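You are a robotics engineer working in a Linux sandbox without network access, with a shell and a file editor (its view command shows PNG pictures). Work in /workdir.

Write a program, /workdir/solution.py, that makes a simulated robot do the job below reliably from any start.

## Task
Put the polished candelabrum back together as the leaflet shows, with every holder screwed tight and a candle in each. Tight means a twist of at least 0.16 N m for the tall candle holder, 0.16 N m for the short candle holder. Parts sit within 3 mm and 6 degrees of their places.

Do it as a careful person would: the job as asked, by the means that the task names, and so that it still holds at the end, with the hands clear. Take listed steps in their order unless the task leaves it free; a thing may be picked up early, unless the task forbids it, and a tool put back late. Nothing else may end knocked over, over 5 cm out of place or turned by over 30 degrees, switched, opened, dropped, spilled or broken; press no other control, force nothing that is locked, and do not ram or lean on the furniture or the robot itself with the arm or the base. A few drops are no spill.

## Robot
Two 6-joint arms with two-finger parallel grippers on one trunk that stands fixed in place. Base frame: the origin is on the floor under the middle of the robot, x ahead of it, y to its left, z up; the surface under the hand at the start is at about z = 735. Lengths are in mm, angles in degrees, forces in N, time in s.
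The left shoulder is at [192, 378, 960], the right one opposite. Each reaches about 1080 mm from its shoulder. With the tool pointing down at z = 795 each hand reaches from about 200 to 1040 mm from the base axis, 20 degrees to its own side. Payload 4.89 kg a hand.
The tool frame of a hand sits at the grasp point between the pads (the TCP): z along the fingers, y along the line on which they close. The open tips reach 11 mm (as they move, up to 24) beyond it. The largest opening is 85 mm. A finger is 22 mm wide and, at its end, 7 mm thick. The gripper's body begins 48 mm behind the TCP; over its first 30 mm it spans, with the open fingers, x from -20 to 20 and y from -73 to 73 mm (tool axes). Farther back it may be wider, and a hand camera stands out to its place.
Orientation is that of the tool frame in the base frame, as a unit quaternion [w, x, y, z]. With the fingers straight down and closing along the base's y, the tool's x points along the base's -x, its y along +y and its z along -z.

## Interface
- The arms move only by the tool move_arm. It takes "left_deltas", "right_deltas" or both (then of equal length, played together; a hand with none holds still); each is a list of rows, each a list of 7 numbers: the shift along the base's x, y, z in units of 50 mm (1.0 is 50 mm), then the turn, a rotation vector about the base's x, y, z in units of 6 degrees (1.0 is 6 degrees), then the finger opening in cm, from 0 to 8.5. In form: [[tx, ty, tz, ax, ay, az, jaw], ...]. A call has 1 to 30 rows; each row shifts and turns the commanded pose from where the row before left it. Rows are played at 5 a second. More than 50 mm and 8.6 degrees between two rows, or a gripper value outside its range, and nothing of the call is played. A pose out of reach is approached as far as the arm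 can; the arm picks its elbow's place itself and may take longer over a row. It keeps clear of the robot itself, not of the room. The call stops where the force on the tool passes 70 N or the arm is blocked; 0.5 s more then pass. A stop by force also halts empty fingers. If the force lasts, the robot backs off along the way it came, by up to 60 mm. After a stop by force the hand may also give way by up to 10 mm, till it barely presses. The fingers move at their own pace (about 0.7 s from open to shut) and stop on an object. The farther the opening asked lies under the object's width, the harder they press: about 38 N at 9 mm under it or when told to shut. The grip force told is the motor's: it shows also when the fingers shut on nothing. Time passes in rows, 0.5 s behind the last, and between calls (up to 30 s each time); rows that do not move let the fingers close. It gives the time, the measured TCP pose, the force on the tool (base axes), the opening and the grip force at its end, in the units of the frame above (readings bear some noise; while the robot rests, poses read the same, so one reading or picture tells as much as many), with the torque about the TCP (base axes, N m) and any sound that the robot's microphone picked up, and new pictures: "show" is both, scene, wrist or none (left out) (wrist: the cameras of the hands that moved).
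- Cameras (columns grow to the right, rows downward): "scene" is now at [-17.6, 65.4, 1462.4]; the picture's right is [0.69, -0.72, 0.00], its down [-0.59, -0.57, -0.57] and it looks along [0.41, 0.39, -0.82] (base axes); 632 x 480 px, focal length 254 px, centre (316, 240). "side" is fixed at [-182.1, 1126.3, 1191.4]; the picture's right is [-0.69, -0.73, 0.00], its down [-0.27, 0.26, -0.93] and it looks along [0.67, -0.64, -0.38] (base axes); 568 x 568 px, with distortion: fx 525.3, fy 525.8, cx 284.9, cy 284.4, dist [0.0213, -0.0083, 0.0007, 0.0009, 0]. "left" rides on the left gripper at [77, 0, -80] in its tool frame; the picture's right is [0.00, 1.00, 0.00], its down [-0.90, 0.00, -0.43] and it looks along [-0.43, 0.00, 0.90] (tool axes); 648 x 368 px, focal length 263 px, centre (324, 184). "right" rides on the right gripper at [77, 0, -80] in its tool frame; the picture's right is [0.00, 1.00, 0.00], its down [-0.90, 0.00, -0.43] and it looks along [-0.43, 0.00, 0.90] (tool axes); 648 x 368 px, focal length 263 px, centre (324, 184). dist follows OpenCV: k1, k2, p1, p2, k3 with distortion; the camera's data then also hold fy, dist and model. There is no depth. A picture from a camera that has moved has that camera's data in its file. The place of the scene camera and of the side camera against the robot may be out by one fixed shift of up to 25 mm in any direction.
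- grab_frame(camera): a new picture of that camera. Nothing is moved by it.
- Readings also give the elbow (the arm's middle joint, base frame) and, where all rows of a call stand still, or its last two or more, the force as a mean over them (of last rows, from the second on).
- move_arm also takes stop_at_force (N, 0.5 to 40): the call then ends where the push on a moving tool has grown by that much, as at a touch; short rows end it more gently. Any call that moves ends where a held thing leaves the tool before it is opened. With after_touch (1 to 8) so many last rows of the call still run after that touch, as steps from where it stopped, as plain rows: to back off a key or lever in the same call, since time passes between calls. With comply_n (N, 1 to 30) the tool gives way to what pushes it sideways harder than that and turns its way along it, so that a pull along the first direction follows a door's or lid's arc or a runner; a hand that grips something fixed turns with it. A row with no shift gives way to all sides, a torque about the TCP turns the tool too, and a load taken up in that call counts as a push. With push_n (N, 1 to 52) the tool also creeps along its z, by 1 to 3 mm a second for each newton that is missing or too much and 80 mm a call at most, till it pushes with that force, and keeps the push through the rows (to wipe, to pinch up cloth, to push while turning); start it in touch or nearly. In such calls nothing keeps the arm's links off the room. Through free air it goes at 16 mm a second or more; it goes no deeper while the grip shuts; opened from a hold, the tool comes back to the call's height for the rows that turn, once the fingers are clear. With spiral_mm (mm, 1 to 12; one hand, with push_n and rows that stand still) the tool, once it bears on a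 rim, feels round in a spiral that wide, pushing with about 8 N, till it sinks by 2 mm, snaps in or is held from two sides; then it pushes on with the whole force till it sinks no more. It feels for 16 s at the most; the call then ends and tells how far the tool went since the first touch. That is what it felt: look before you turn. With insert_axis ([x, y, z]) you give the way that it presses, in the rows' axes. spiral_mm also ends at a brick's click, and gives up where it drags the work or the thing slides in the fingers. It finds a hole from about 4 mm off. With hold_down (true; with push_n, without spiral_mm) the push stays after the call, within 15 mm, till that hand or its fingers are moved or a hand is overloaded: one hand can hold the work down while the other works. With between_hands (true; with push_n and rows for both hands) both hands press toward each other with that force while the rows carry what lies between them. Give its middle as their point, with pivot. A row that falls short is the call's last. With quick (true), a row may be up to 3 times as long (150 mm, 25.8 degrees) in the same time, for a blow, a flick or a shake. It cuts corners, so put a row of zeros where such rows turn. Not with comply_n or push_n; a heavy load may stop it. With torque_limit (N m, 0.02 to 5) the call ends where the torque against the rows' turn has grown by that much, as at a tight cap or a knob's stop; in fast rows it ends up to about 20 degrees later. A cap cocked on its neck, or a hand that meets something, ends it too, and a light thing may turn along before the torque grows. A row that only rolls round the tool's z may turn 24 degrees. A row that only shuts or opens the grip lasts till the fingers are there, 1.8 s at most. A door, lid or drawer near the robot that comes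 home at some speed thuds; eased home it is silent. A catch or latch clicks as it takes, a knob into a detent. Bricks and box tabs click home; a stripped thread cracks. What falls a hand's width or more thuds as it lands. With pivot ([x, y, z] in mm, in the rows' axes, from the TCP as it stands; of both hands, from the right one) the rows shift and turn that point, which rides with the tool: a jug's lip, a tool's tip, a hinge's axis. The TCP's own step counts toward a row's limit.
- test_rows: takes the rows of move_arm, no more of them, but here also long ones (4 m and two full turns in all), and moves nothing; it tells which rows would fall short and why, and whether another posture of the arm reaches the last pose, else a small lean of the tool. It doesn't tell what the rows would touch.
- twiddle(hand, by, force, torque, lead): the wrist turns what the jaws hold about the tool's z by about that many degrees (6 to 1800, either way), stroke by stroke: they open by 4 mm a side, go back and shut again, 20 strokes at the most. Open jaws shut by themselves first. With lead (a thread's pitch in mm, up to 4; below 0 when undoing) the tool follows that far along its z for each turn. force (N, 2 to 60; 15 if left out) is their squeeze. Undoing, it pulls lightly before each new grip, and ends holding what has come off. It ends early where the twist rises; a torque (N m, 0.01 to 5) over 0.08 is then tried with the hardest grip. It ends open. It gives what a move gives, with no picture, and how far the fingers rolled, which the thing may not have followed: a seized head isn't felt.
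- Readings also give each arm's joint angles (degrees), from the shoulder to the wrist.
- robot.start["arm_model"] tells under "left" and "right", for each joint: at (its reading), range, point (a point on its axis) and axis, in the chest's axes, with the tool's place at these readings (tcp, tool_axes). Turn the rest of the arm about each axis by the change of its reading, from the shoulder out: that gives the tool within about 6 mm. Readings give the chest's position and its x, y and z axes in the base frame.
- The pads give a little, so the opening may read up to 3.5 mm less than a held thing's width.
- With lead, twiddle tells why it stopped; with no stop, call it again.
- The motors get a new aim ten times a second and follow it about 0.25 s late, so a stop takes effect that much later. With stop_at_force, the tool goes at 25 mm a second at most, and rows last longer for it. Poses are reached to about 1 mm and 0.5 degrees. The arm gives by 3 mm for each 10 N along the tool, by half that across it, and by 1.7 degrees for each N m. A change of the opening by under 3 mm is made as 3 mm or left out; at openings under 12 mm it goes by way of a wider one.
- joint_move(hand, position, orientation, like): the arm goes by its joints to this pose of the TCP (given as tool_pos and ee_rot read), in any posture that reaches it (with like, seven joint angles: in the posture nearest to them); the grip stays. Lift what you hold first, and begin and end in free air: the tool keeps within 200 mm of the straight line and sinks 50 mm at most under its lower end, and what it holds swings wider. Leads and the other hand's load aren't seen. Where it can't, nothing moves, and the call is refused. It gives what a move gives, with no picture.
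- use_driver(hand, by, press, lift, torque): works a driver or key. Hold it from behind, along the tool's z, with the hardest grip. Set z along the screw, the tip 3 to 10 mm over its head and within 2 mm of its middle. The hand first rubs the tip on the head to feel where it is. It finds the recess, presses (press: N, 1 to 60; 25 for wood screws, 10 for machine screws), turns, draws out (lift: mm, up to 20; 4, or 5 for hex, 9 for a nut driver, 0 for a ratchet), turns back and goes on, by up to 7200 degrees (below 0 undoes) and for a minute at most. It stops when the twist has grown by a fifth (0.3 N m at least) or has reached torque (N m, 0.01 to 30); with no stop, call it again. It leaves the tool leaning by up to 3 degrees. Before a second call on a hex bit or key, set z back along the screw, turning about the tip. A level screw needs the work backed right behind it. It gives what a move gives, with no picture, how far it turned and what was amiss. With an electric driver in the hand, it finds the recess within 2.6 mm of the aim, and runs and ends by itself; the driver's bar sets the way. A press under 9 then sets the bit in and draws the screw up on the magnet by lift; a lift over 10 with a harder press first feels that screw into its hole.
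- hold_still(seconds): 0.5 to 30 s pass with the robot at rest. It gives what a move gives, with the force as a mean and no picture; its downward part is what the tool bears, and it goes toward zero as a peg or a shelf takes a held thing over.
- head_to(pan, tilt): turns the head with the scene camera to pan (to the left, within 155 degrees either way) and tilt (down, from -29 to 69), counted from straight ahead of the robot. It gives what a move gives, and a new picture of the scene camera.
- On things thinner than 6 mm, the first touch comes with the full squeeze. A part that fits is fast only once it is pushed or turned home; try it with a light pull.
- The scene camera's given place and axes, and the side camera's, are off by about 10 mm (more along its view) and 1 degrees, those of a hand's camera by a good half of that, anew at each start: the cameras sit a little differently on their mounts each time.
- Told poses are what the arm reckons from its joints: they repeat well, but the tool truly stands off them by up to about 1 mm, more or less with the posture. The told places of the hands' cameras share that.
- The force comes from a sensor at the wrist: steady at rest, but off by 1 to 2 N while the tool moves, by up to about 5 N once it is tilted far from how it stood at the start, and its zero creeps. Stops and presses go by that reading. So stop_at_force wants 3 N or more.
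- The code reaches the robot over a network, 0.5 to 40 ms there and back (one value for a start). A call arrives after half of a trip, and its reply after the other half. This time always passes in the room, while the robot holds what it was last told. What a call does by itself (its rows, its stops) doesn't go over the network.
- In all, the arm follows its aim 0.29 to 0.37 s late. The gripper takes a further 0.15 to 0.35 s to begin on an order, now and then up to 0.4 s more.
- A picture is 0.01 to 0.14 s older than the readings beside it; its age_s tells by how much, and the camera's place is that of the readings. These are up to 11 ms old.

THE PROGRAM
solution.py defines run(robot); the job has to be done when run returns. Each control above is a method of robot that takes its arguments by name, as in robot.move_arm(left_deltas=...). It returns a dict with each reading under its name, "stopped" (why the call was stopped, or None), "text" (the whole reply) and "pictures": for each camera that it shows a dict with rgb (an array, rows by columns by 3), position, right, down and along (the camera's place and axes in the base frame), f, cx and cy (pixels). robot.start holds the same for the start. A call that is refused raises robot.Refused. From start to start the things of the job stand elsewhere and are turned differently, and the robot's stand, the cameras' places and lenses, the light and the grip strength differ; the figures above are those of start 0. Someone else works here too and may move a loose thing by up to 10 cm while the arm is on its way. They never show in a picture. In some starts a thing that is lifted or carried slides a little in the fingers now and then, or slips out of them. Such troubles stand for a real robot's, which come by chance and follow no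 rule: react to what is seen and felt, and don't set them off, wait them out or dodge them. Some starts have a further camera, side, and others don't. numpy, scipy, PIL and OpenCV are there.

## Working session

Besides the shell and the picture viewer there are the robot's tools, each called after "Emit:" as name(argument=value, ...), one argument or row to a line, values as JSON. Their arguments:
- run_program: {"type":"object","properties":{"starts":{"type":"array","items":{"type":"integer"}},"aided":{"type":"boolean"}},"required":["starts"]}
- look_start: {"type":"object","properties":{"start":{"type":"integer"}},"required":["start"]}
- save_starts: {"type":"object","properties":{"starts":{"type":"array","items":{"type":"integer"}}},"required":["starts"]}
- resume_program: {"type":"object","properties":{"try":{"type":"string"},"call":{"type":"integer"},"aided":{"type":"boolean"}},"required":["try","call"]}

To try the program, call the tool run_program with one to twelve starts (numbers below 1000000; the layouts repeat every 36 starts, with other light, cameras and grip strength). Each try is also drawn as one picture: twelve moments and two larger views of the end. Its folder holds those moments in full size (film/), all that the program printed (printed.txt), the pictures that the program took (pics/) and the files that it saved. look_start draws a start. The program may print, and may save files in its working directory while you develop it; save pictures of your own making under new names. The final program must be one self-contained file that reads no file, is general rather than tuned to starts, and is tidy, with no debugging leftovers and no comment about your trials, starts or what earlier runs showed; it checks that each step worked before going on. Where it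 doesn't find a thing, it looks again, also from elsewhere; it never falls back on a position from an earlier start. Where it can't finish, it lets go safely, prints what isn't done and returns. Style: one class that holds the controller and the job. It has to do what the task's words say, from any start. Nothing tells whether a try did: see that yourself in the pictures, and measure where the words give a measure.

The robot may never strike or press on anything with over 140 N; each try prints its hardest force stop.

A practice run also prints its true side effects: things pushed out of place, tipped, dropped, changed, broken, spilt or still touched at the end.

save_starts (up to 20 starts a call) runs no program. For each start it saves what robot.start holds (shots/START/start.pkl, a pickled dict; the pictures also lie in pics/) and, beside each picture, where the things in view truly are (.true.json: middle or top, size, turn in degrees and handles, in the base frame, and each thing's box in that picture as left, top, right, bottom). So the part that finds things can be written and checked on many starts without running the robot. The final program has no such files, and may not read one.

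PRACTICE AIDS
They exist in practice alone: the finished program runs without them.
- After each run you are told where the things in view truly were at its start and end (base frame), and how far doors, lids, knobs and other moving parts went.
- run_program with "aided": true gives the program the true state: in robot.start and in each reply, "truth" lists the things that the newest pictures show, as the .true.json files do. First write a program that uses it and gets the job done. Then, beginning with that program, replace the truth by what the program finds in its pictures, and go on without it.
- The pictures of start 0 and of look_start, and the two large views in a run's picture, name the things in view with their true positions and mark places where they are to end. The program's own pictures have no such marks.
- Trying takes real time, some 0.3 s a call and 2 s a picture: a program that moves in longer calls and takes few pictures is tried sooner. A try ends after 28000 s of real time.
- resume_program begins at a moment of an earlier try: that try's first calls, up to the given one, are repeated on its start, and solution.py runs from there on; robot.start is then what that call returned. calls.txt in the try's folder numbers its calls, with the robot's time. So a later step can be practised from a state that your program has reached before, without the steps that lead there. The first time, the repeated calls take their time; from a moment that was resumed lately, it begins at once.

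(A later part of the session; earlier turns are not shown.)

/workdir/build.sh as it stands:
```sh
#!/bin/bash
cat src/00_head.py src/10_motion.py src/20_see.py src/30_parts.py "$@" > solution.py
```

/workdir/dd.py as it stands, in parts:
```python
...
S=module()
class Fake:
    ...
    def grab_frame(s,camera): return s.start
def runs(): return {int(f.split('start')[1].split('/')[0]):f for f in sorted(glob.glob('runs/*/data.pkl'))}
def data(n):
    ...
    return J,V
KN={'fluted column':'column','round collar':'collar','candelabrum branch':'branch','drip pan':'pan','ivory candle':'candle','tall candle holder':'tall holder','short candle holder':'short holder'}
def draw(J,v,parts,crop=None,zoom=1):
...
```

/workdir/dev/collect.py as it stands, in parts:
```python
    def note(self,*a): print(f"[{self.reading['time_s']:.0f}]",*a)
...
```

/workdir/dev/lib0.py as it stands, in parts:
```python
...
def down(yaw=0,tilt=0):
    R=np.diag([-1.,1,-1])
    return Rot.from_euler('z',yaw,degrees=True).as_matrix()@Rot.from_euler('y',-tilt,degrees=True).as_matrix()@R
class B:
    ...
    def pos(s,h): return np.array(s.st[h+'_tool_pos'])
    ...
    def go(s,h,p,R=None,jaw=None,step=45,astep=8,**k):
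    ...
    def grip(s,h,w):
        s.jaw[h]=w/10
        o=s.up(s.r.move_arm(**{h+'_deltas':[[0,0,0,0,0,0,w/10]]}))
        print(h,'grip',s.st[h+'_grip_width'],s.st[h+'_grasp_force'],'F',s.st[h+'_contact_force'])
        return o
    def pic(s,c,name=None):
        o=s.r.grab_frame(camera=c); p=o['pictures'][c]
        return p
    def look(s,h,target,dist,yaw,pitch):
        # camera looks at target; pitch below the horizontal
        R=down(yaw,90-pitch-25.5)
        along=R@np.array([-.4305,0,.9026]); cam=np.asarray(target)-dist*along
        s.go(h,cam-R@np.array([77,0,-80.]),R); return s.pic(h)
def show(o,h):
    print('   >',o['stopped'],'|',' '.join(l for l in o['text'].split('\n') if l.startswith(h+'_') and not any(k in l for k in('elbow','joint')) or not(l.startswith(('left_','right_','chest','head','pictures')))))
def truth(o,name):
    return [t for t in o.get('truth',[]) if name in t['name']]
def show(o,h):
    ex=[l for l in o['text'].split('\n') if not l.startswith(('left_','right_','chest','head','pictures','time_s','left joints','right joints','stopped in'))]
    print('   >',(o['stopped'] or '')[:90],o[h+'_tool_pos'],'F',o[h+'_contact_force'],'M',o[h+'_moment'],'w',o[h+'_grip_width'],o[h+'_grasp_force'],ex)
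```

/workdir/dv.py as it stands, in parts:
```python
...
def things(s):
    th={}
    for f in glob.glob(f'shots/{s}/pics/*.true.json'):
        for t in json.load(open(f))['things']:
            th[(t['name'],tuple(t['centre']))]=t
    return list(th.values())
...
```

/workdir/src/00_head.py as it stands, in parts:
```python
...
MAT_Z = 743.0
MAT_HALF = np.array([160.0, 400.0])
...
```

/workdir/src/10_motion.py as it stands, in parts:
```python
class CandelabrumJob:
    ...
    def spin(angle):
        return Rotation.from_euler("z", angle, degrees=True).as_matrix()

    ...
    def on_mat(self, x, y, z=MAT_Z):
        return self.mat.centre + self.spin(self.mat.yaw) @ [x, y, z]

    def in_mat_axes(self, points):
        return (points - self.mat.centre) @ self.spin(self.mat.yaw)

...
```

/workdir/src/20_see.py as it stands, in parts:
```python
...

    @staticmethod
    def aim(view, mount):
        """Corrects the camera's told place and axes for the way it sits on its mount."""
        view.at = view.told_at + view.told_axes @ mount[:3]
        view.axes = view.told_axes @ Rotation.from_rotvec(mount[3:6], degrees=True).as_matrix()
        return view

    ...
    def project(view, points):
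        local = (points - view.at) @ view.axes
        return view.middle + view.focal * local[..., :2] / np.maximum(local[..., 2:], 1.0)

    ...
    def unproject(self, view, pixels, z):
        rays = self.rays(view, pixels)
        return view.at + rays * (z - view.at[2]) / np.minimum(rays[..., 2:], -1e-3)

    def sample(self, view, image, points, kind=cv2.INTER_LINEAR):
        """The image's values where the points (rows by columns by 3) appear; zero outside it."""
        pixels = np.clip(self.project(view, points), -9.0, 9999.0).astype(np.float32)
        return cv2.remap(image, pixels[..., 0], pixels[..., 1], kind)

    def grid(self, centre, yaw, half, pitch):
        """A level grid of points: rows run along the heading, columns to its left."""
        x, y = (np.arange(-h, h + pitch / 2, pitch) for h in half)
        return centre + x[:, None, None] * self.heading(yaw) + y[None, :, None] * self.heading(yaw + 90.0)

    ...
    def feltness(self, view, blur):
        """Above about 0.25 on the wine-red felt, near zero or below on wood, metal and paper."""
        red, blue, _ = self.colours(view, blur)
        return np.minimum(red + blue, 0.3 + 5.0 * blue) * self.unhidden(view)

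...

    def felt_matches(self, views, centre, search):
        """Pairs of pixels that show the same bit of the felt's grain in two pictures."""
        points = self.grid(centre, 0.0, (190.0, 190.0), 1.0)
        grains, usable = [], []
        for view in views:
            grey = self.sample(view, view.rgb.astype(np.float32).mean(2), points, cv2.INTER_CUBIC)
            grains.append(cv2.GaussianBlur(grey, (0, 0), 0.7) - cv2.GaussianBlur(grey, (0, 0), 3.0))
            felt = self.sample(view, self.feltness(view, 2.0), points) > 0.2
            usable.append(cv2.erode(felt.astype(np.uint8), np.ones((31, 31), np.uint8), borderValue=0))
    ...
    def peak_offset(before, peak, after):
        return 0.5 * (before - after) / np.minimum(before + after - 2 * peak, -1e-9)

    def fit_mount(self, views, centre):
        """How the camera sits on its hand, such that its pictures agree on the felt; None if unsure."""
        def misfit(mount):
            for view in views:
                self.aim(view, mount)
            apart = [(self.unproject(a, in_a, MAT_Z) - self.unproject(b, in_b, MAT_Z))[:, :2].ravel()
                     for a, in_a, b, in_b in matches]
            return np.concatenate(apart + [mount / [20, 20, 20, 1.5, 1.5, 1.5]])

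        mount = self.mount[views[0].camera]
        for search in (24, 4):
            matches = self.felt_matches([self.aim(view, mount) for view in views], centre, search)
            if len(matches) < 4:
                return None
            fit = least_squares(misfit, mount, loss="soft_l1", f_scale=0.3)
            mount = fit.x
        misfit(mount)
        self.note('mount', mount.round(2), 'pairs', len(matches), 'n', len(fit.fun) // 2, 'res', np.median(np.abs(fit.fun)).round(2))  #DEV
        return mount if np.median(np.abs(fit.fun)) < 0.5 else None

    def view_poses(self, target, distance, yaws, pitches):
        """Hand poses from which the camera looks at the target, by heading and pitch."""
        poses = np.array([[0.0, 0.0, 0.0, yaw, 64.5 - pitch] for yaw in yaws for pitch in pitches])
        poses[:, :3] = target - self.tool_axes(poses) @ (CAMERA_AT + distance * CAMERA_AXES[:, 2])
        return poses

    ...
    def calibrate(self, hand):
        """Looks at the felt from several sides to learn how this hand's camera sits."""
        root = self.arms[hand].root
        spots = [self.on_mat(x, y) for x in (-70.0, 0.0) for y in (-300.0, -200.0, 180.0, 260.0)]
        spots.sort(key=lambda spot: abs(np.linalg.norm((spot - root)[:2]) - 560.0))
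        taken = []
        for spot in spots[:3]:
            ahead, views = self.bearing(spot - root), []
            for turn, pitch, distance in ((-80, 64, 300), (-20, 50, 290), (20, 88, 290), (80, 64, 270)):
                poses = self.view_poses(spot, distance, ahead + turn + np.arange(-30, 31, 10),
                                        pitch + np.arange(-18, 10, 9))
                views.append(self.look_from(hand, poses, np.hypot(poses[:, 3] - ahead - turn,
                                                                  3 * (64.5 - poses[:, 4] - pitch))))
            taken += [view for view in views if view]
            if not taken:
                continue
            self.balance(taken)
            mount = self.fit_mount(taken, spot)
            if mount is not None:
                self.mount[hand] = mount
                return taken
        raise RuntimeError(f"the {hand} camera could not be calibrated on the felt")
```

```bash
cd /workdir && cat t15.py t16.py t9.py t11.py mont.py rr.py dv.py; cat dev/lib0.py dev/e9.py; ls runs; cat tab2.py; head -c 2500 tab.txt
```

```text
from dd import *
for n in map(int,sys.argv[1:]) if len(sys.argv)>1 else runs():
    J,V=data(n)
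    if 'leaf' not in V: continue
    T=J.mat; t0=time.time()
    m=J.find_mat([V['scene']],np.array([600.,0,0]),1200,6.,np.arange(-90,90,1.5)); e0=J.in_mat_axes(m.centre)[:2]; J.mat=m
    m=J.find_mat(V['wide'],m.centre,520,1.,m.yaw+np.arange(-3,3.1,.25)); J.mat=T; e1=J.in_mat_axes(m.centre)[:2]; J.mat=m; t1=time.time()
    J.leaflet=J.find_leaflet(V['leaf']); t2=time.time()
    J.take_stock(V['wide']); t3=time.time()
    print(n,e0,e1,m.yaw-T.yaw,'leaf',J.in_mat_axes(J.leaflet.centre).round(),'missing',J.missing(),np.array([t1-t0,t2-t1,t3-t2]))
    for p in J.parts:
        ts=[t for t in V['truth'] if KN[t['name']]==p.kind]; t=min(ts,key=lambda t:np.linalg.norm(p.middle-t['centre'])) if ts else None
        e=p.middle-t['centre'] if t else None
        if t is None or abs(e).max()>2.2 or abs(p.tilt-t['tilt'])>5 or p.match<.3:
            far=t is None or abs(e).max()>30
            print('    ',p.kind,'at' if far else 'err',(J.in_mat_axes(p.middle) if far else e).round(1),'tilt',round(p.tilt),'' if far else t['tilt'],'g',round(p.gain),round(p.merit),'m',round(p.match,2),round((p.yaw-m.yaw+45)%90-45,1) if p.kind=='base' else '')
from dd import *
for n in map(int,sys.argv[1:]):
    J,V=data(n); print(n,J.mount)
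    pans=[J.put('pan',J.on_mat(x,y),z=753) for x in(-115,-30) for y in (-185,-270)]
    for i,v in enumerate(V['all']):
        o=[]
        for p in pans:
            px=J.project(v,p.middle)
            if J.sample(v,J.unhidden(v),J.rims(p)[None,:,0]).mean()<.9: continue
            sh,su=J.snap([v],J.rims(p),7)
            if su>.4: o.append(f'{(J.spin(-J.mat.yaw)@sh)[:2].round(1)}@{np.linalg.norm(px-v.middle):.0f}')
        if o: print(i,v.camera[0],J.in_mat_axes(v.at).round(),round(J.bearing(v.tool[:,1])-90-J.mat.yaw),*o)
from dd import *
def tile(J,v,p,r=40,z=3):
    ev=J.evidence(v,p.kind); g=((ev+1)*127).astype(np.uint8); vv=SimpleNamespace(**vars(v)); vv.rgb=np.dstack([g]*3)
    a=draw(J,v,[],(p.middle,r),z); b=cv2.resize(vv.rgb,None,fx=z,fy=z,interpolation=cv2.INTER_CUBIC)
    pts,w=J.sprite(p,v); px=((J.project(v,p.foot+pts@p.axes.T)+.5)*z).astype(int)
    for q,ww in zip(px,w/w.max()): cv2.circle(b,tuple(map(int,q)),0,(255,0,0) if ww>.5 else (0,120,255),-1)
    u,w=(J.project(v,p.middle)*z).astype(int); R=r*z; b=cv2.copyMakeBorder(b,R,R,R,R,0)[w:w+2*R,u:u+2*R][::-1,::-1]
    return [a,np.ascontiguousarray(b)]
if __name__=='__main__':
  ims=[];L=[]
  for n,name in ((20,'collar'),(23,'collar'),(14,'collar'),(14,'tall'),(33,'tall'),(23,'column'),(1,'ivory')):
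    J,V=data(n); print(n,J.cast)
    for t,v in [(t,v) for t,v in V['close'] if name in t['name']][:2]:
        k=KN[t['name']]; p=J.put(k,t['centre'],z=743 if k=='candle' else None)
        if 'tall' in name: p=J.identify(k,np.array(t['centre']),J.scenes([v],k,[]))
        ims+=tile(J,v,p); L+=[f"{n} {name} {t['tilt']}"]*2
  mont(ims,'v/a.png',4,1,L)
from dd import *
from collections import defaultdict
cfg={'pan':[(24.9,10),(23.7,10)],'column':[(13.1,58),(6.2,58)],'collar':[(12.7,20),(6.2,20)],'short holder':[(15.9,38),(11.55,38)],'branch':[(13.8,41)]}
acc=defaultdict(list)
for n in runs():
    J,V=data(n); prev=None
    for t,v in V['close']:
        k=KN[t['name']]
        if k not in cfg or t['tilt']>0: continue
        p=J.put(k,t['centre'],t['yaw'],z=753 if k=='pan' else None)
        L=np.vstack([J.ring(p.foot+z*S.UP,r) for r,z in cfg[k]])
        sh,su=J.snap([v],L,4)
        ray=(p.foot-v.at)*[1,1,0]; d=np.linalg.norm(ray); ray/=d
        if prev and prev[0] is t: acc[k].append([*(sh+prev[1])[:2]/2,*(sh-prev[1])[:2],su,prev[2]])
        prev=(t,sh,su)
for k,a in acc.items():
    a=np.array(a); print(k,len(a),'mean',a.mean(0),'rms',np.sqrt((a**2).mean(0))[:4],'max',abs(a).max(0)[:4],'minsup',a[:,4:].min())
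print(np.array(acc['pan']))
import sys
from PIL import Image, ImageDraw
def mont(files,out,cols=2,scale=1.0,labels=None):
    ims=[Image.open(f).convert('RGB') if isinstance(f,str) else Image.fromarray(f) for f in files]
    ims=[i.resize((int(i.width*scale),int(i.height*scale)),Image.LANCZOS) for i in ims]
    w=max(i.width for i in ims);h=max(i.height for i in ims)
    rows=(len(ims)+cols-1)//cols
    M=Image.new('RGB',(w*cols,h*rows))
    d=ImageDraw.Draw(M)
    for k,i in enumerate(ims):
        M.paste(i,((k%cols)*w,(k//cols)*h))
        l=labels[k] if labels else (files[k][-40:] if isinstance(files[k],str) else str(k))
        d.text(((k%cols)*w+3,(k//cols)*h+3),l,fill=(255,255,0))
    M.save(out)
if __name__=='__main__':
    mont(sys.argv[4:],sys.argv[1],int(sys.argv[2]),float(sys.argv[3]))
import sys,glob
from dv import *
run=sorted(glob.glob('runs/*'))[-1] if sys.argv[1]=='-' else sys.argv[1]
P=[p for p in pics(run) if not p['name'].startswith('000')]
if len(sys.argv)>4: P=eval('P['+sys.argv[4]+']')
mont([p['rgb'][::-1,::-1] if p['name'][-4:] in('left','ight') else p['rgb'] for p in P],'v/a.png',int(sys.argv[2]),float(sys.argv[3]),[p['name'] for p in P])
import json,glob,numpy as np,cv2
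from PIL import Image
from scipy.spatial.transform import Rotation as Rot
from mont import mont
def load(f):
    j=json.load(open(f[:-4]+'.json')); j['rgb']=np.array(Image.open(f).convert('RGB'))
    for k in('position','right','down','along'): j[k]=np.array(j[k])
    j['name']=f.split('/')[-1][:-4]
    return j
def pics(run,pat='*'):
    return [load(f) for f in sorted(glob.glob(f'{run}/pics/{pat}.png'))]
def things(s):
    th={}
    for f in glob.glob(f'shots/{s}/pics/*.true.json'):
        for t in json.load(open(f))['things']:
            th[(t['name'],tuple(t['centre']))]=t
    return list(th.values())
def tframe(s):
    th=things(s%36)
    pans=np.array([t['centre'] for t in th if t['name']=='drip pan'])
    return pans.mean(0)[:2],[t['yaw'] for t in th if t['name']=='drip pan'][0]+90
import numpy as np, cv2, pickle
from scipy.spatial.transform import Rotation as Rot
def unit(v):
    v=np.asarray(v,float); return v/np.linalg.norm(v)
def down(yaw=0,tilt=0):
    R=np.diag([-1.,1,-1])
    return Rot.from_euler('z',yaw,degrees=True).as_matrix()@Rot.from_euler('y',-tilt,degrees=True).as_matrix()@R
class B:
    def __init__(s,robot):
        s.r=robot; s.st=dict(robot.start); s.jaw={h:min(8.5,s.st[h+'_grip_width']/10) for h in('left','right')}; s.n=0
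    def up(s,o):
        s.st.update(o); return o
    def pos(s,h): return np.array(s.st[h+'_tool_pos'])
    def rot(s,h):
        w,x,y,z=s.st[h+'_ee_rot']; return Rot.from_quat([x,y,z,w]).as_matrix()
    def rows(s,h,p,R,step=45,astep=8):
        d=np.asarray(p,float)-s.pos(h); rv=np.degrees(Rot.from_matrix(R@s.rot(h).T).as_rotvec())
        n=int(max(1,np.ceil(np.linalg.norm(d)/step),np.ceil(np.linalg.norm(rv)/astep)))
        return [[*(d/n/50),*(rv/n/6),s.jaw[h]] for _ in range(n)]
    def go(s,h,p,R=None,jaw=None,step=45,astep=8,**k):
        if R is None: R=s.rot(h)
        if jaw is not None: s.jaw[h]=jaw/10
        rows=s.rows(h,p,R,step,astep)
        while rows:
            o=s.up(s.r.move_arm(**{h+'_deltas':[list(map(float,r)) for r in rows[:30]]},**k)); rows=rows[30:]
            if o['stopped']: print('stopped',o['stopped']); break
        if 0: print(h,"at",s.pos(h),'err',(s.pos(h)-p).round(1),round(np.degrees(Rot.from_matrix(R@s.rot(h).T).magnitude()),2),'F',s.st[h+'_contact_force'],'w',s.st[h+'_grip_width'],'t',s.st['time_s'])
        return o
    def grip(s,h,w):
        s.jaw[h]=w/10
        o=s.up(s.r.move_arm(**{h+'_deltas':[[0,0,0,0,0,0,w/10]]}))
        print(h,'grip',s.st[h+'_grip_width'],s.st[h+'_grasp_force'],'F',s.st[h+'_contact_force'])
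        return o
    def pic(s,c,name=None):
        o=s.r.grab_frame(camera=c); p=o['pictures'][c]
        return p
    def look(s,h,target,dist,yaw,pitch):
        # camera looks at target; pitch below the horizontal
        R=down(yaw,90-pitch-25.5)
        along=R@np.array([-.4305,0,.9026]); cam=np.asarray(target)-dist*along
        s.go(h,cam-R@np.array([77,0,-80.]),R); return s.pic(h)
def show(o,h):
    print('   >',o['stopped'],'|',' '.join(l for l in o['text'].split('\n') if l.startswith(h+'_') and not any(k in l for k in('elbow','joint')) or not(l.startswith(('left_','right_','chest','head','pictures')))))
def truth(o,name):
    return [t for t in o.get('truth',[]) if name in t['name']]
def show(o,h):
    ex=[l for l in o['text'].split('\n') if not l.startswith(('left_','right_','chest','head','pictures','time_s','left joints','right joints','stopped in'))]
    print('   >',(o['stopped'] or '')[:90],o[h+'_tool_pos'],'F',o[h+'_contact_force'],'M',o[h+'_moment'],'w',o[h+'_grip_width'],o[h+'_grasp_force'],ex)
def standup(b,h,c,az,t0,zc,dest,yaw2,name):
    R=down(az,-45); z=R[:,2]; tcp=c-z*14
    b.go(h,tcp+[0,0,120],R,jaw=50); b.go(h,tcp+[0,0,40],R); b.pic(h)
    show(b.go(h,tcp,R,stop_at_force=4),h)
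    show(b.grip(h,18),h); b.pic(h)
    b.go(h,tcp+[0,0,100],R)
    R2=down(yaw2,t0-45); z2=R2[:,2]; c2=np.array([*dest,743+zc])
    b.go(h,tcp+[0,0,100],down(yaw2,-45))
    b.go(h,c2-z2*14+[0,0,60],R2); b.go(h,c2-z2*14+[0,0,15],R2); b.pic(h)
    show(b.go(h,c2-z2*14+[0,0,-8],R2,stop_at_force=3),h)
    b.grip(h,50); b.pic(h)
    b.go(h,b.pos(h)-z2*60)
    b.go(h,[*dest,850],down(yaw2)); p=b.r.grab_frame(camera=h)
    t=min(truth(p,name),key=lambda t:np.hypot(t['centre'][0]-dest[0],t['centre'][1]-dest[1])); print(t)
    return t['centre']
def tr(robot,h,*names):
    o=robot.grab_frame(camera=h)
    for n in names: print('   T',n,[(t['centre'],t.get('yaw'),t.get('tilt')) for t in truth(o,n)])
def run(robot):
    b=B(robot); rod=np.array([675,-53,0.])
    h='right'
    b.go(h,b.pos(h)+[0,0,60]); b.go(h,[585,-238,980],down(90));b.go(h,[585,-238,980],down(0),jaw=70)
    b.go(h,[585,-238,840]); b.pic(h); show(b.go(h,[585,-238,773],step=20),h); show(b.grip(h,44),h); b.pic(h)
    b.go(h,[585,-238,930]); b.pic(h); b.go(h,[582,-53.5,930]); b.go(h,[582,-53.5,910]); b.pic(h)
    show(b.go(h,[582,-53.5,885],stop_at_force=3),h); b.pic(h); b.grip(h,62); b.go(h,[582,-53,980]); tr(robot,h,'pan','branch')
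    b.go(h,[560,-400,1000])
    h='left'
    b.go(h,[600,150,1000],down(100))
    t=standup(b,h,np.array([624-6,99,758.]),180,87,25,[700,200],150,'short')
    b.go(h,[t[0],t[1],783],step=20); show(b.grip(h,18),h); b.pic(h)
    b.go(h,[t[0],t[1],960]); b.go(h,[t[0],t[1],960],down(60));b.go(h,[582,-53.5,960],down(0)); b.go(h,[582,-53.5,930]); b.pic(h)
    show(b.go(h,[582,-53.5,905],stop_at_force=4),h); tr(robot,h,'short'); print(b.st['left_joint angles'])
    for k in range(3):
        o=b.up(robot.twiddle(hand=h,by=1800,force=20,torque=0.2,lead=1.0)); show(o,h); tr(robot,h,'short','branch')
        if o['stopped']: break
    b.go(h,b.pos(h)+[0,0,80]); b.go(h,[600,300,1000])
    h='right'
    b.go(h,[800,-153,950],down(0),jaw=40); b.pic(h); b.go(h,[800,-153,825],step=20); show(b.grip(h,17),h); b.pic(h)
    show(b.go(h,[800,-153,870],step=10),h); b.go(h,[800,-153,1040]); b.go(h,[582,-53,1040]); b.go(h,[582,-53.5,1005]); b.pic(h)
    show(b.go(h,[582,-53.5,960],stop_at_force=4),h); tr(robot,h,'ivory')
    show(b.go(h,[582,-53.5,960],stop_at_force=6),h); tr(robot,h,'ivory')
    b.grip(h,40); b.go(h,b.pos(h)+[0,0,80]); tr(robot,h,'ivory')
002_start1
004_start5
006_start5
007_start5
008_start5
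009_start5
010_start5
011_start5
012_start100
012_start102
013_start5
014_start5
015_start5
016_start1
016_start12
016_start14
016_start17
016_start20
016_start22
016_start23
016_start31
016_start33
016_start7
import json,glob,pickle,numpy as np
import collections
rows=collections.defaultdict(list)
for s in range(36):
    th={}
    for f in glob.glob(f'shots/{s}/pics/*.true.json'):
        for t in json.load(open(f))['things']:
            th[(t['name'],tuple(t['centre']))]=t
    th=list(th.values())
    pans=np.array([t['centre'] for t in th if t['name']=='drip pan'])
    yaw=[t['yaw'] for t in th if t['name']=='drip pan'][0]+90
    c=pans.mean(0); a=np.radians(yaw); R=np.array([[np.cos(a),-np.sin(a),0],[np.sin(a),np.cos(a),0],[0,0,1]])
    cand=np.array([t['centre'] for t in th if t['name']=='ivory candle']).mean(0)
    print(s,'pans',c[:2].round(),'yaw',yaw,'n',len(th),'cand',(R.T@(cand-c))[:2].round(), collections.Counter(t['name'][:6] for t in th).values())
    for t in th:
        if t['name'] in('drip pan','ivory candle'):continue
        p=R.T@(np.array(t['centre'])-c*[1,1,0])
        rows[t['name']].append((s,*p.round(),(t['yaw']-yaw+180)%360-180,t['tilt'],tuple(t['size'])))
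for k,v in rows.items():
    print(k)
    print('  '+'\n  '.join(' | '.join('%d: %4d %4d %d y%4d t%2d'%r[:6] for r in v[i:i+3]) for i in range(0,len(v),3)), set(r[6] for r in v))
--- 0 [318.4, 791.9, 996.7] [465.8, 89.4, 1040.6] [43.7, 55.2] ['scene', 'right', 'left', 'side'] [-0.1, -0.0, 960.0]
    candelabrum branch [495.0, 722.0, 766.0] [206.0, 206.0, 50.0] -45.0 0 [741.0, 791.0] 
    drip pan [335.0, 177.0, 758.0] [50.0, 50.0, 10.0] -90.0 0 [753.0, 763.0] 
    drip pan [335.0, 262.0, 758.0] [50.0, 50.0, 10.0] -90.0 0 [753.0, 763.0] 
    drip pan [420.0, 177.0, 758.0] [50.0, 50.0, 10.0] -90.0 0 [753.0, 763.0] 
    drip pan [420.0, 262.0, 758.0] [50.0, 50.0, 10.0] -90.0 0 [753.0, 763.0] 
    fluted column [310.0, 513.0, 772.0] [42.0, 40.0, 58.0] -16.0 0 [743.0, 801.0] 
    ivory candle [550.0, 107.0, 793.0] [21.0, 21.0, 100.0] -90.0 0 [743.0, 843.0] 
    ivory candle [550.0, 167.0, 793.0] [21.0, 21.0, 100.0] -90.0 0 [743.0, 843.0] 
    ivory candle [550.0, 227.0, 793.0] [21.0, 21.0, 100.0] -90.0 0 [743.0, 843.0] 
    ivory candle [550.0, 287.0, 793.0] [21.0, 21.0, 100.0] -90.0 0 [743.0, 843.0] 
    ivory candle [550.0, 347.0, 793.0] [21.0, 21.0, 100.0] -90.0 0 [743.0, 843.0] 
    round collar [312.0, 369.0, 753.0] [35.0, 33.0, 20.0] 10.0 0 [743.0, 763.0] 
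    short candle holder [304.0, 839.0, 758.0] [31.0, 31.0, 38.0] -170.0 89 [739.0, 776.0] 
    short candle holder [335.0, 637.0, 762.0] [31.0, 31.0, 38.0] 0.0 0 [743.0, 781.0] 
    short candle holder [335.0, 787.0, 762.0] [31.0, 31.0, 38.0] 0.0 0 [743.0, 781.0] 
    tall candle holder [669.0, 240.0, 749.0] [31.0, 31.0, 52.0] 140.0 82 [730.0, 768.0] 
--- 1 [592.0, 257.6, 1071.4] [648.7, -252.3, 1037.3] [-0.3, 47.8] ['scene', 'right', 'left', 'side'] [0.1, -0.1, 960.1]
    candelabrum branch [1002.0, 161.0, 766.0] [206.0, 206.0, 50.0] -90.0 0 [741.0, 791.0] 
    drip pan [503.0, -112.0, 758.0] [50.0, 50.0, 10.0] -135.0 0 [753.0, 763.0] 
    drip pan [564.0, -172.0, 758.0] [50.0, 50.0, 10.0] -135.0 0 [753.0, 763.0] 
    drip pan [564.0, -52.0, 758.0] [50.0, 50.0, 10.0] -135.0 0 [753.0, 763.0] 
    drip pan [624.0, -112.0, 758.0] [50.0, 50.0, 10.0] -135.0 0 [753.0, 763.0] 
    fluted column [691.0, -73.0, 772.0] [42.0, 40.0, 58.0] 75.0 0 [743.0, 801.0] 
    ivory candle [606.0, -313.0, 793.0] [21.0, 21.0, 100.0] -135.0 0 [743.0, 843.0] 
    ivory candle [648.0, -271.0, 793.0] [21.0, 21.0, 100.0] -135.0 0 [743.0, 843.0] 
    ivory candle [691.0, -228.0, 793.0] [21.0, 21.0, 100.0] -135.0 0 [743.0, 843.0] 
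    ivory candle [733.0, -186.0, 793.0] [21.0, 21.0, 100.0] -135.0 0 [743.0, 843.0] 
    ivory candle [776.0, -144.0, 793.0] [21.0, 21.0, 100.0] -135.0 0 [743.0, 843.0] 
    round 
```

View /workdir/start0/pics/000_scene.png

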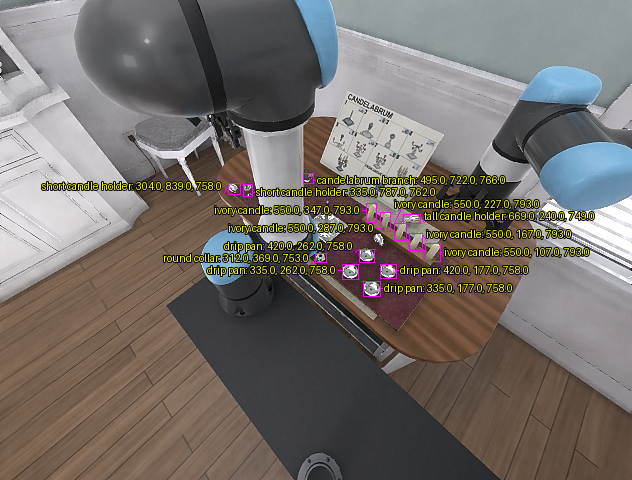

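View /workdir/start0/pics/000_side.png

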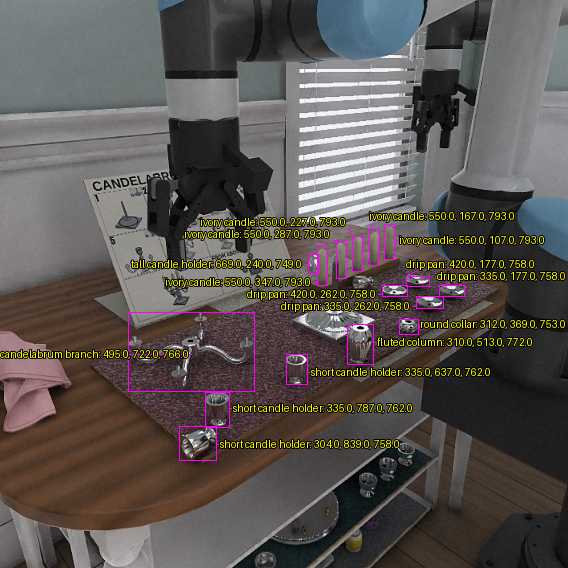

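```bash
cd /workdir && python3 - <<'EOF'
import re
s=open('src/20_see.py').read()
a=s.index('    def felt_matches'); b=s.index('    @staticmethod\n    def peak_offset')
s=s[:a]+'''    def felt_matches(self, views, search):
        """Pairs of pixels that show the same bit of the felt's grain in two pictures."""
        points = self.grid(self.on_mat(0.0, 0.0), self.mat.yaw, MAT_HALF + 60.0, 1.0)
        grains, usable = [], []
        for view in views:
            grey = self.sample(view, view.rgb.astype(np.float32).mean(2), points, cv2.INTER_CUBIC)
            grains.append(cv2.GaussianBlur(grey, (0, 0), 0.7) - cv2.GaussianBlur(grey, (0, 0), 3.0))
            felt = (self.sample(view, self.feltness(view, 2.0), points) > 0.2) & (
                np.linalg.norm(points - view.at, axis=-1) < 420.0)
            usable.append(cv2.erode(felt.astype(np.uint8), np.ones((31, 31), np.uint8), borderValue=0))
        matches, wide = [], 14 + search
        for a, b in itertools.combinations(range(len(views)), 2):
            found = []
            shared = np.argwhere((usable[a] & usable[b])[wide:-wide:14, wide:-wide:14]) * 14 + wide
            for row, column in shared[::1 + len(shared) // 60]:
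                fit = cv2.matchTemplate(grains[b][row - wide:row + wide + 1, column - wide:column + wide + 1],
                                        grains[a][row - 14:row + 15, column - 14:column + 15], cv2.TM_CCOEFF_NORMED)
                _, peak, _, (u, v) = cv2.minMaxLoc(fit)
                if peak > 0.45 and 0 < min(u, v) and max(u, v) < 2 * search:
                    shift = [v + self.peak_offset(*fit[v - 1:v + 2, u]) - search,
                             u + self.peak_offset(*fit[v, u - 1:u + 2]) - search, 0.0]
                    found.append([points[row, column], points[row, column] + self.spin(self.mat.yaw) @ shift])
            if len(found) >= 6:
                found = np.array(found)
                shifts = found[:, 1] - found[:, 0]
                agreed = np.linalg.norm(shifts - np.median(shifts, 0), axis=1) < 1.5 + search / 5
                if agreed.sum() >= max(6, len(found) / 2):
                    matches.append((views[a], self.project(views[a], found[agreed, 0]),
                                    views[b], self.project(views[b], found[agreed, 1])))
        return matches

'''+s[b:]
a=s.index('    def fit_mount'); b=s.index('    def view_poses')
s=s[:a]+'''    def fit_mount(self, views):
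        """How the camera sits on its hand, such that its pictures agree on the felt; None if unsure."""
        def misfit(mount):
            for view in views:
                self.aim(view, mount)
            apart = [(self.project(b, self.unproject(a, in_a, MAT_Z)) - in_b).ravel() for a, in_a, b, in_b in matches]
            return np.concatenate(apart + [mount / [20, 20, 20, 1.5, 1.5, 1.5]])

        mount = self.mount[views[0].camera]
        for search in (24, 4):
            matches = self.felt_matches([self.aim(view, mount) for view in views], search)
            if len(matches) < 6:
                return None
            fit = least_squares(misfit, mount, loss="soft_l1", f_scale=0.3)
            mount = fit.x
        misfit(mount)
        self.note('mount', mount.round(2), 'pairs', len(matches), 'n', len(fit.fun) // 2, 'res', np.median(np.abs(fit.fun)).round(2))  #DEV
        return mount if np.median(np.abs(fit.fun)) < 0.6 else None

'''+s[b:]
s=s.replace('mount = self.fit_mount(taken, spot)','mount = self.fit_mount(taken)')
open('src/20_see.py','w').write(s)
EOF
./build.sh dev/collect.py
cat > t17.py <<'EOF'
from dd import *
for n in map(int,sys.argv[1:]) if len(sys.argv)>1 else runs():
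    J,V=data(n)
    for h in S.HANDS:
        print(n,h,'old',J.mount[h].round(2)); 
        for name in ('cal'+h,'wide','all'):
            vs=[v for v in V[name] if v.camera==h]; J.mount[h]=np.zeros(6); t=time.time(); print('   ',name,len(vs),end=' '); m=J.fit_mount(vs)
            if m is None: print('none')
        print('    t',round(time.time()-t,1))
EOF
python3 t17.py 7 22 14 1 17
```

```text
7 left old [ -4.44   4.07 -20.45   0.34   0.25  -0.89]
    calleft 4 [0] mount [ -4.56   3.75 -18.51   0.29   0.26  -0.79] pairs 6 n 186 res 0.17
    wide 12 [0] mount [-4.2   2.37 -3.27  0.04  0.23 -0.53] pairs 31 n 920 res 0.13
    all 30 [0] mount [-4.28  2.85 -3.3   0.11  0.28 -0.55] pairs 142 n 4403 res 0.16
    t 5.5
7 right old [-3.8  -7.42  3.51 -0.11  0.4  -0.66]
    calright 4 [0] mount [-3.89 -7.04  2.49 -0.04  0.42 -0.61] pairs 6 n 228 res 0.13
    wide 4 [0] mount [-3.89 -7.04  2.49 -0.04  0.42 -0.61] pairs 6 n 228 res 0.13
    all 4 [0] mount [-3.89 -7.04  2.49 -0.04  0.42 -0.61] pairs 6 n 228 res 0.13
    t 0.5
22 left old [ 0.48 -0.66 -3.8   0.04  0.59  0.06]
    calleft 4 [0] mount [ 0.29 -0.49 -4.33  0.07  0.62  0.05] pairs 6 n 193 res 0.11
    wide 12 [0] mount [ 0.68 -1.02  3.13 -0.03  0.51  0.68] pairs 30 n 906 res 0.17
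    all 30 [0] mount [ 0.74 -1.04  2.96 -0.01  0.54  0.73] pairs 178 n 5196 res 0.19
    t 5.4
22 right old [  0.11   1.83 -16.51  -0.19   0.59  -0.89]
    calright 4 [0] mount [ -0.05   1.95 -17.22  -0.17   0.63  -0.94] pairs 6 n 200 res 0.16
    wide 4 [0] mount [ -0.05   1.95 -17.22  -0.17   0.63  -0.94] pairs 6 n 200 res 0.16
    all 4 [0] mount [ -0.05   1.95 -17.22  -0.17   0.63  -0.94] pairs 6 n 200 res 0.16
    t 0.4
14 left old [ 2.24  1.75 17.12 -0.74 -0.18  0.49]
    calleft 4 [0] mount [ 2.25  1.87 16.65 -0.71 -0.18  0.4 ] pairs 6 n 238 res 0.15
    wide 12 [0] mount [ 2.23  2.57  3.69 -0.58 -0.14  0.07] pairs 24 n 821 res 0.14
    all 30 [0] mount [ 2.43  2.26  4.16 -0.63 -0.17  0.06] pairs 131 n 4233 res 0.17
    t 5.0
14 right old [ 1.96  0.1  -9.21  0.2  -0.15  0.38]
    calright 4 [0] mount [ 2.01 -0.58 -6.25  0.08 -0.17  0.52] pairs 6 n 220 res 0.14
    wide 4 [0] mount [ 2.01 -0.58 -6.25  0.08 -0.17  0.52] pairs 6 n 220 res 0.14
    all 4 [0] mount [ 2.01 -0.58 -6.25  0.08 -0.17  0.52] pairs 6 n 220 res 0.14
    t 0.5
1 left old [-3.82 -0.51 11.25  0.71 -0.01 -0.51]
    calleft 4 none
    wide 7 [0] mount [-3.48 -0.68 10.48  0.68 -0.08 -0.31] pairs 10 n 274 res 0.14
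    all 17 [0] mount [-3.24 -0.93 10.23  0.66 -0.07 -0.35] pairs 66 n 2056 res 0.19
    t 2.6
1 right old [ 2.39  2.08 -4.33 -0.16  0.77 -0.71]
    calright 4 [0] mount [ 2.25  2.08 -6.18 -0.16  0.79 -0.69] pairs 6 n 256 res 0.08
    wide 8 [0] mount [ 3.55  2.48 -2.16 -0.08  0.54 -0.23] pairs 21 n 679 res 0.11
    all 16 [0] mount [ 3.68  2.82 -2.36 -0.03  0.53 -0.23] pairs 83 n 2772 res 0.17
    t 2.7
17 left old [ 0.69  2.87 -9.88 -0.17  0.01 -0.3 ]
    calleft 4 [0] mount [  0.74   2.75 -11.15  -0.19  -0.    -0.31] pairs 6 n 251 res 0.12
    wide 12 [0] mount [ 1.15  3.14 -2.18 -0.1  -0.07 -0.05] pairs 36 n 1152 res 0.12
    all 28 [0] mount [ 1.16  2.77 -2.13 -0.16 -0.08 -0.07] pairs 170 n 5410 res 0.15
    t 5.8
17 right old [  3.04  -2.31 -13.16  -0.55   0.16   0.13]
    calright 4 [0] mount [ 2.81 -1.94 -9.72 -0.48  0.2   0.19] pairs 6 n 253 res 0.17
    wide 4 [0] mount [ 2.81 -1.94 -9.72 -0.48  0.2   0.19] pairs 6 n 253 res 0.17
    all 6 [0] mount [ 2.62 -1.94 -2.33 -0.48  0.23  0.1 ] pairs 13 n 467 res 0.17
    t 0.7
```

```bash
cd /workdir && cat > t18.py <<'EOF'
from dd import *
from dv import things
im=np.full((1100,1200,3),255,np.uint8)
def px(x,y): return (int(600-y*1.1),int(650-x*1.6))
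cv2.rectangle(im,px(160,400),px(-160,-400),(150,60,80),1); cv2.rectangle(im,px(80,-361),px(120,-81),(150,120,0),1)
cv2.line(im,px(-200,500),px(-200,-500),(0,0,0),1)
for x in(-115,-30):
    for y in(-185,-270): cv2.circle(im,px(x,y),27,(120,120,120),1)
cv2.rectangle(im,px(-25-57,-57),px(-25+57,57),(100,100,100),1)
col={'branch':(0,150,0),'column':(0,0,255),'collar':(255,0,255),'tall holder':(255,0,0),'short holder':(255,140,0)}
for s in range(36):
    th=things(s); pans=[t for t in th if t['name']=='drip pan']; a=pans[0]['yaw']+90
    J=S.CandelabrumJob.__new__(S.CandelabrumJob)
    c=(np.mean([t['centre'] for t in pans],0)+J.spin(a)@[72.5,227.5,0])*[1,1,0]; J.mat=SimpleNamespace(centre=c,yaw=a)
    print(s,c[:2].round(),a,end=' | ')
    for t in th:
        k=KN[t['name']]
        if k in col:
            p=J.in_mat_axes(np.array(t['centre'])); cv2.circle(im,px(*p[:2]),6,col[k],-1 if t['tilt']<2 else 1)
            cv2.putText(im,f"{s}"+(f"/{t['tilt']}" if 2<t['tilt']<80 or t['tilt']>89 else ''),(px(*p[:2])[0]+6,px(*p[:2])[1]),0,.35,col[k])
cv2.imwrite('v/a.png',im[150:1030,:,::-1])
EOF
python3 t18.py
```

```text
0 [450. 447.] 0.0 | 1 [776.  -2.] -45.0 | 2 [776. -72.] -45.0 | 3 [670. -37.] -45.0 | 4 [811. -37.] -45.0 | 5 [700. -53.] 0.0 | 6 [740.  34.] -45.0 | 7 [550. 347.] 0.0 | 8 [500. 397.] 0.0 | 9 [740. -37.] -45.0 | 10 [740. -37.] -45.0 | 11 [740.  34.] -45.0 | 12 [811. -37.] -45.0 | 13 [669. 104.] -45.0 | 14 [450. 447.] 0.0 | 15 [670. -37.] -45.0 | 16 [669. -37.] -45.0 | 17 [400. 447.] 0.0 | 18 [550. 347.] 0.0 | 19 [669.  34.] -45.0 | 20 [705.  -2.] -45.0 | 21 [669. 104.] -45.0 | 22 [550. 347.] 0.0 | 23 [705.  -2.] -45.0 | 24 [670. -37.] -45.0 | 25 [740. -37.] -45.0 | 26 [450. 447.] 0.0 | 27 [450. 397.] 0.0 | 28 [705.  -2.] -45.0 | 29 [740. -37.] -45.0 | 30 [705.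  69.] -45.0 | 31 [400. 497.] 0.0 | 32 [550. 347.] 0.0 | 33 [ 705. -143.] -45.0 | 34 [550. 347.] 0.0 | 35 [700. -53.] 0.0 | 
```

View /workdir/v/a.png

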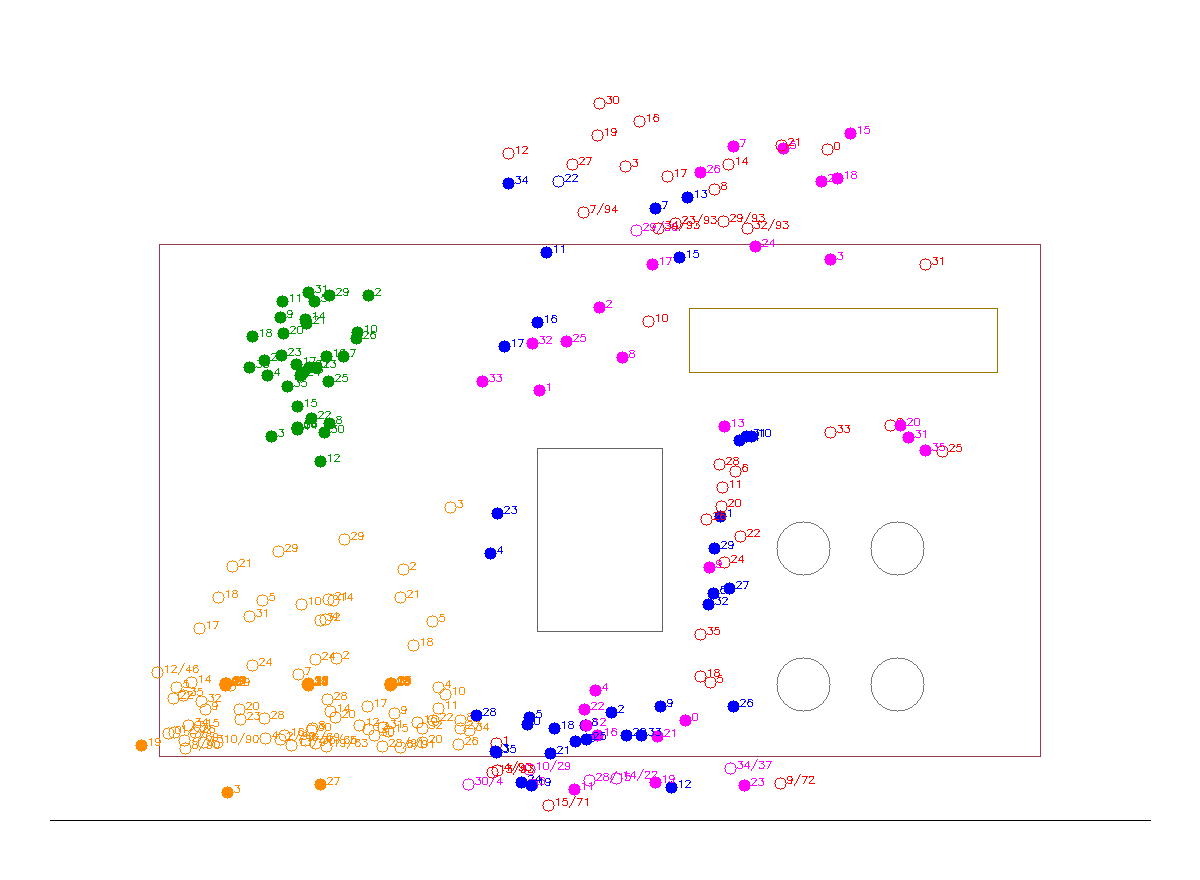

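```bash
cd /workdir && cat > dev/e10.py <<'EOF'
def tr(robot,h,*names):
    o=robot.grab_frame(camera=h)
    for n in names: print('   T',n,[(t['centre'],t.get('yaw'),t.get('tilt')) for t in truth(o,n)])
def probe(b,h,c,top,bottom,offs):
    for d in offs:
        p=np.array([c[0]+d[0],c[1]+d[1]])
        b.go(h,[*p,top+6]); b.go(h,[*p,top]); at=b.pos(h); f0=np.array(b.st[h+'_contact_force'])
        o=b.go(h,[*p,bottom],stop_at_force=4,step=5)
        print('  off',d,'at',(at[:2]-c).round(1),'end',(b.pos(h)-[*c,0]).round(1),'F',(b.st[h+'_contact_force']-f0).round(1),bool(o['stopped']))
        b.go(h,[*p,top+6])
def run(robot):
    b=B(robot); S=np.array([582,-53.5])
    h='right'
    b.go(h,b.pos(h)+[0,0,60]); b.go(h,[585,-238,980],down(90));b.go(h,[585,-238,980],down(0),jaw=70)
    b.go(h,[585,-238,840]); b.go(h,[585,-238,773],step=20); b.grip(h,44)
    b.go(h,[585,-238,930]); b.go(h,[*S,930]); b.pic(h)
    probe(b,h,S,908,885,[(0,0),(1,0),(2,0),(3,0),(-1,0),(-2,0),(-3,0),(0,1),(0,2),(0,3),(0,-1),(0,-2),(0,-3)])
    b.go(h,[*S,910]); show(b.go(h,[*S,885],stop_at_force=3),h); b.grip(h,62); b.go(h,[*S,980]); tr(robot,h,'pan','branch')
    b.look(h,[*S,880],150,0,80); b.look(h,[*S,880],150,60,64)
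    b.go(h,[560,-400,1000])
    h='left'
    b.go(h,[600,150,1000],down(0),jaw=50)
    o=robot.grab_frame(camera=h); print(truth(o,'short'))
EOF
cat dev/lib0.py dev/e10.py | sed "s/if o\['stopped'\]: print('stopped',o\['stopped'\]); break/if o['stopped']: break/" > solution.py; tail -3 runs/015_start5/calls.txt; cat runs/015_start5/printed.txt | tail -20; python3 -c "
from dv import *
for t in things(5): print(t['name'],t['centre'],t['yaw'],t['tilt'])"
```

```text
154 332.2 s move_arm
155 333.3 s move_arm
156 333.3 s grab_frame
left grip 37.9 35.4 F [0.4, 0.1, 0.8]
   >  [637.8, 252.9, 783.9] F [0.4, 0.1, 0.8] M [0.02, 0.02, 0.01] w 37.9 35.4 []
stopped stopped in row 1 (left hand): the force on the tool changed by as much as was asked; the commanded pose now lies on the row's line, as far along as the tool got
   > stopped in row 1 (left hand): the force on the tool changed by as much as was asked; the c [582.6, -52.4, 923.5] F [0.0, 0.3, 1.5] M [-0.04, -0.01, 0.01] w 37.9 36.1 []
   T short [([624.0, 99.0, 758.0], 81.0, 87), ([584.0, -53.0, 897.0], -6.0, 88), ([583.0, 332.0, 758.0], -121.0, 87)]
[31.1, 32.7, 0.0, 80.2, 113.1, 90.0, 31.1]
   > the grip shut on nothing [581.9, -52.1, 920.7] F [0.4, 0.6, -0.2] M [-0.08, 0.06, 0.0] w 0.0 26.9 ['heard: thud', 'fingers rolled: 180.0', 'strokes: 2', 'stopped: the grip shut on nothing']
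   T short [([624.0, 99.0, 758.0], 81.0, 87), ([182.0, -34.0, 60.0], -118.0, 87), ([583.0, 332.0, 758.0], -121.0, 87)]
   T branch [([675.0, -54.0, 858.0], 90.0, 0)]
right grip 20.9 21.0 F [0.0, -0.3, 0.2]
   >  [799.3, -152.4, 824.5] F [0.0, -0.3, 0.2] M [0.04, 0.0, 0.02] w 20.9 21.0 []
   >  [800.1, -153.3, 870.2] F [0.4, 0.2, -1.0] M [-0.04, 0.06, -0.01] w 20.9 21.0 []
stopped stopped in row 1 (right hand): the force on the tool changed by as much as was asked; the commanded pose now lies on the row's line, as far along as the tool got
   > stopped in row 1 (right hand): the force on the tool changed by as much as was asked; the  [582.3, -53.0, 964.1] F [-0.4, -0.3, 0.7] M [0.05, -0.08, 0.03] w 20.9 20.5 []
   T ivory [([583.0, -53.0, 933.0], -90.0, 1), ([800.0, -213.0, 793.0], -90.0, 0), ([800.0, -273.0, 793.0], -90.0, 0), ([800.0, -333.0, 793.0], -90.0, 0), ([800.0, -393.0, 793.0], -90.0, 0)]
stopped stopped in row 1 (right hand): the force on the tool changed by as much as was asked; the commanded pose now lies on the row's line, as far along as the tool got
   > stopped in row 1 (right hand): the force on the tool changed by as much as was asked; the  [582.0, -53.2, 964.1] F [-0.5, 0.1, 0.9] M [-0.01, -0.1, 0.01] w 20.9 21.3 []
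   T ivory [([583.0, -54.0, 933.0], -90.0, 1), ([800.0, -213.0, 793.0], -90.0, 0), ([800.0, -273.0, 793.0], -90.0, 0), ([800.0, -333.0, 793.0], -90.0, 0), ([800.0, -393.0, 793.0], -90.0, 0)]
right grip 40.3 0.0 F [-0.8, -0.4, 0.3]
   T ivory [([345.0, -220.0, 437.0], -51.0, 122), ([800.0, -213.0, 793.0], -90.0, 0), ([800.0, -273.0, 793.0], -90.0, 0), ([800.0, -333.0, 793.0], -90.0, 0), ([800.0, -393.0, 793.0], -90.0, 0)]
fluted column [564.0, 11.0, 772.0] 80.0 0
round collar [920.0, -220.0, 745.0] 63.0 0
candelabrum branch [824.0, 207.0, 766.0] 104.0 0
drip pan [585.0, -238.0, 758.0] -90.0 0
drip pan [585.0, -323.0, 758.0] -90.0 0
drip pan [670.0, -238.0, 758.0] -90.0 0
drip pan [670.0, -323.0, 758.0] -90.0 0
ivory candle [800.0, -153.0, 793.0] -90.0 0
ivory candle [800.0, -213.0, 793.0] -90.0 0
ivory candle [800.0, -273.0, 793.0] -90.0 0
ivory candle [800.0, -333.0, 793.0] -90.0 0
ivory candle [800.0, -393.0, 793.0] -90.0 0
tall candle holder [586.0, -153.0, 757.0] -123.0 81
short candle holder [624.0, 99.0, 758.0] 81.0 87
short candle holder [637.0, 254.0, 758.0] 151.0 87
short candle holder [583.0, 332.0, 758.0] -121.0 87
```

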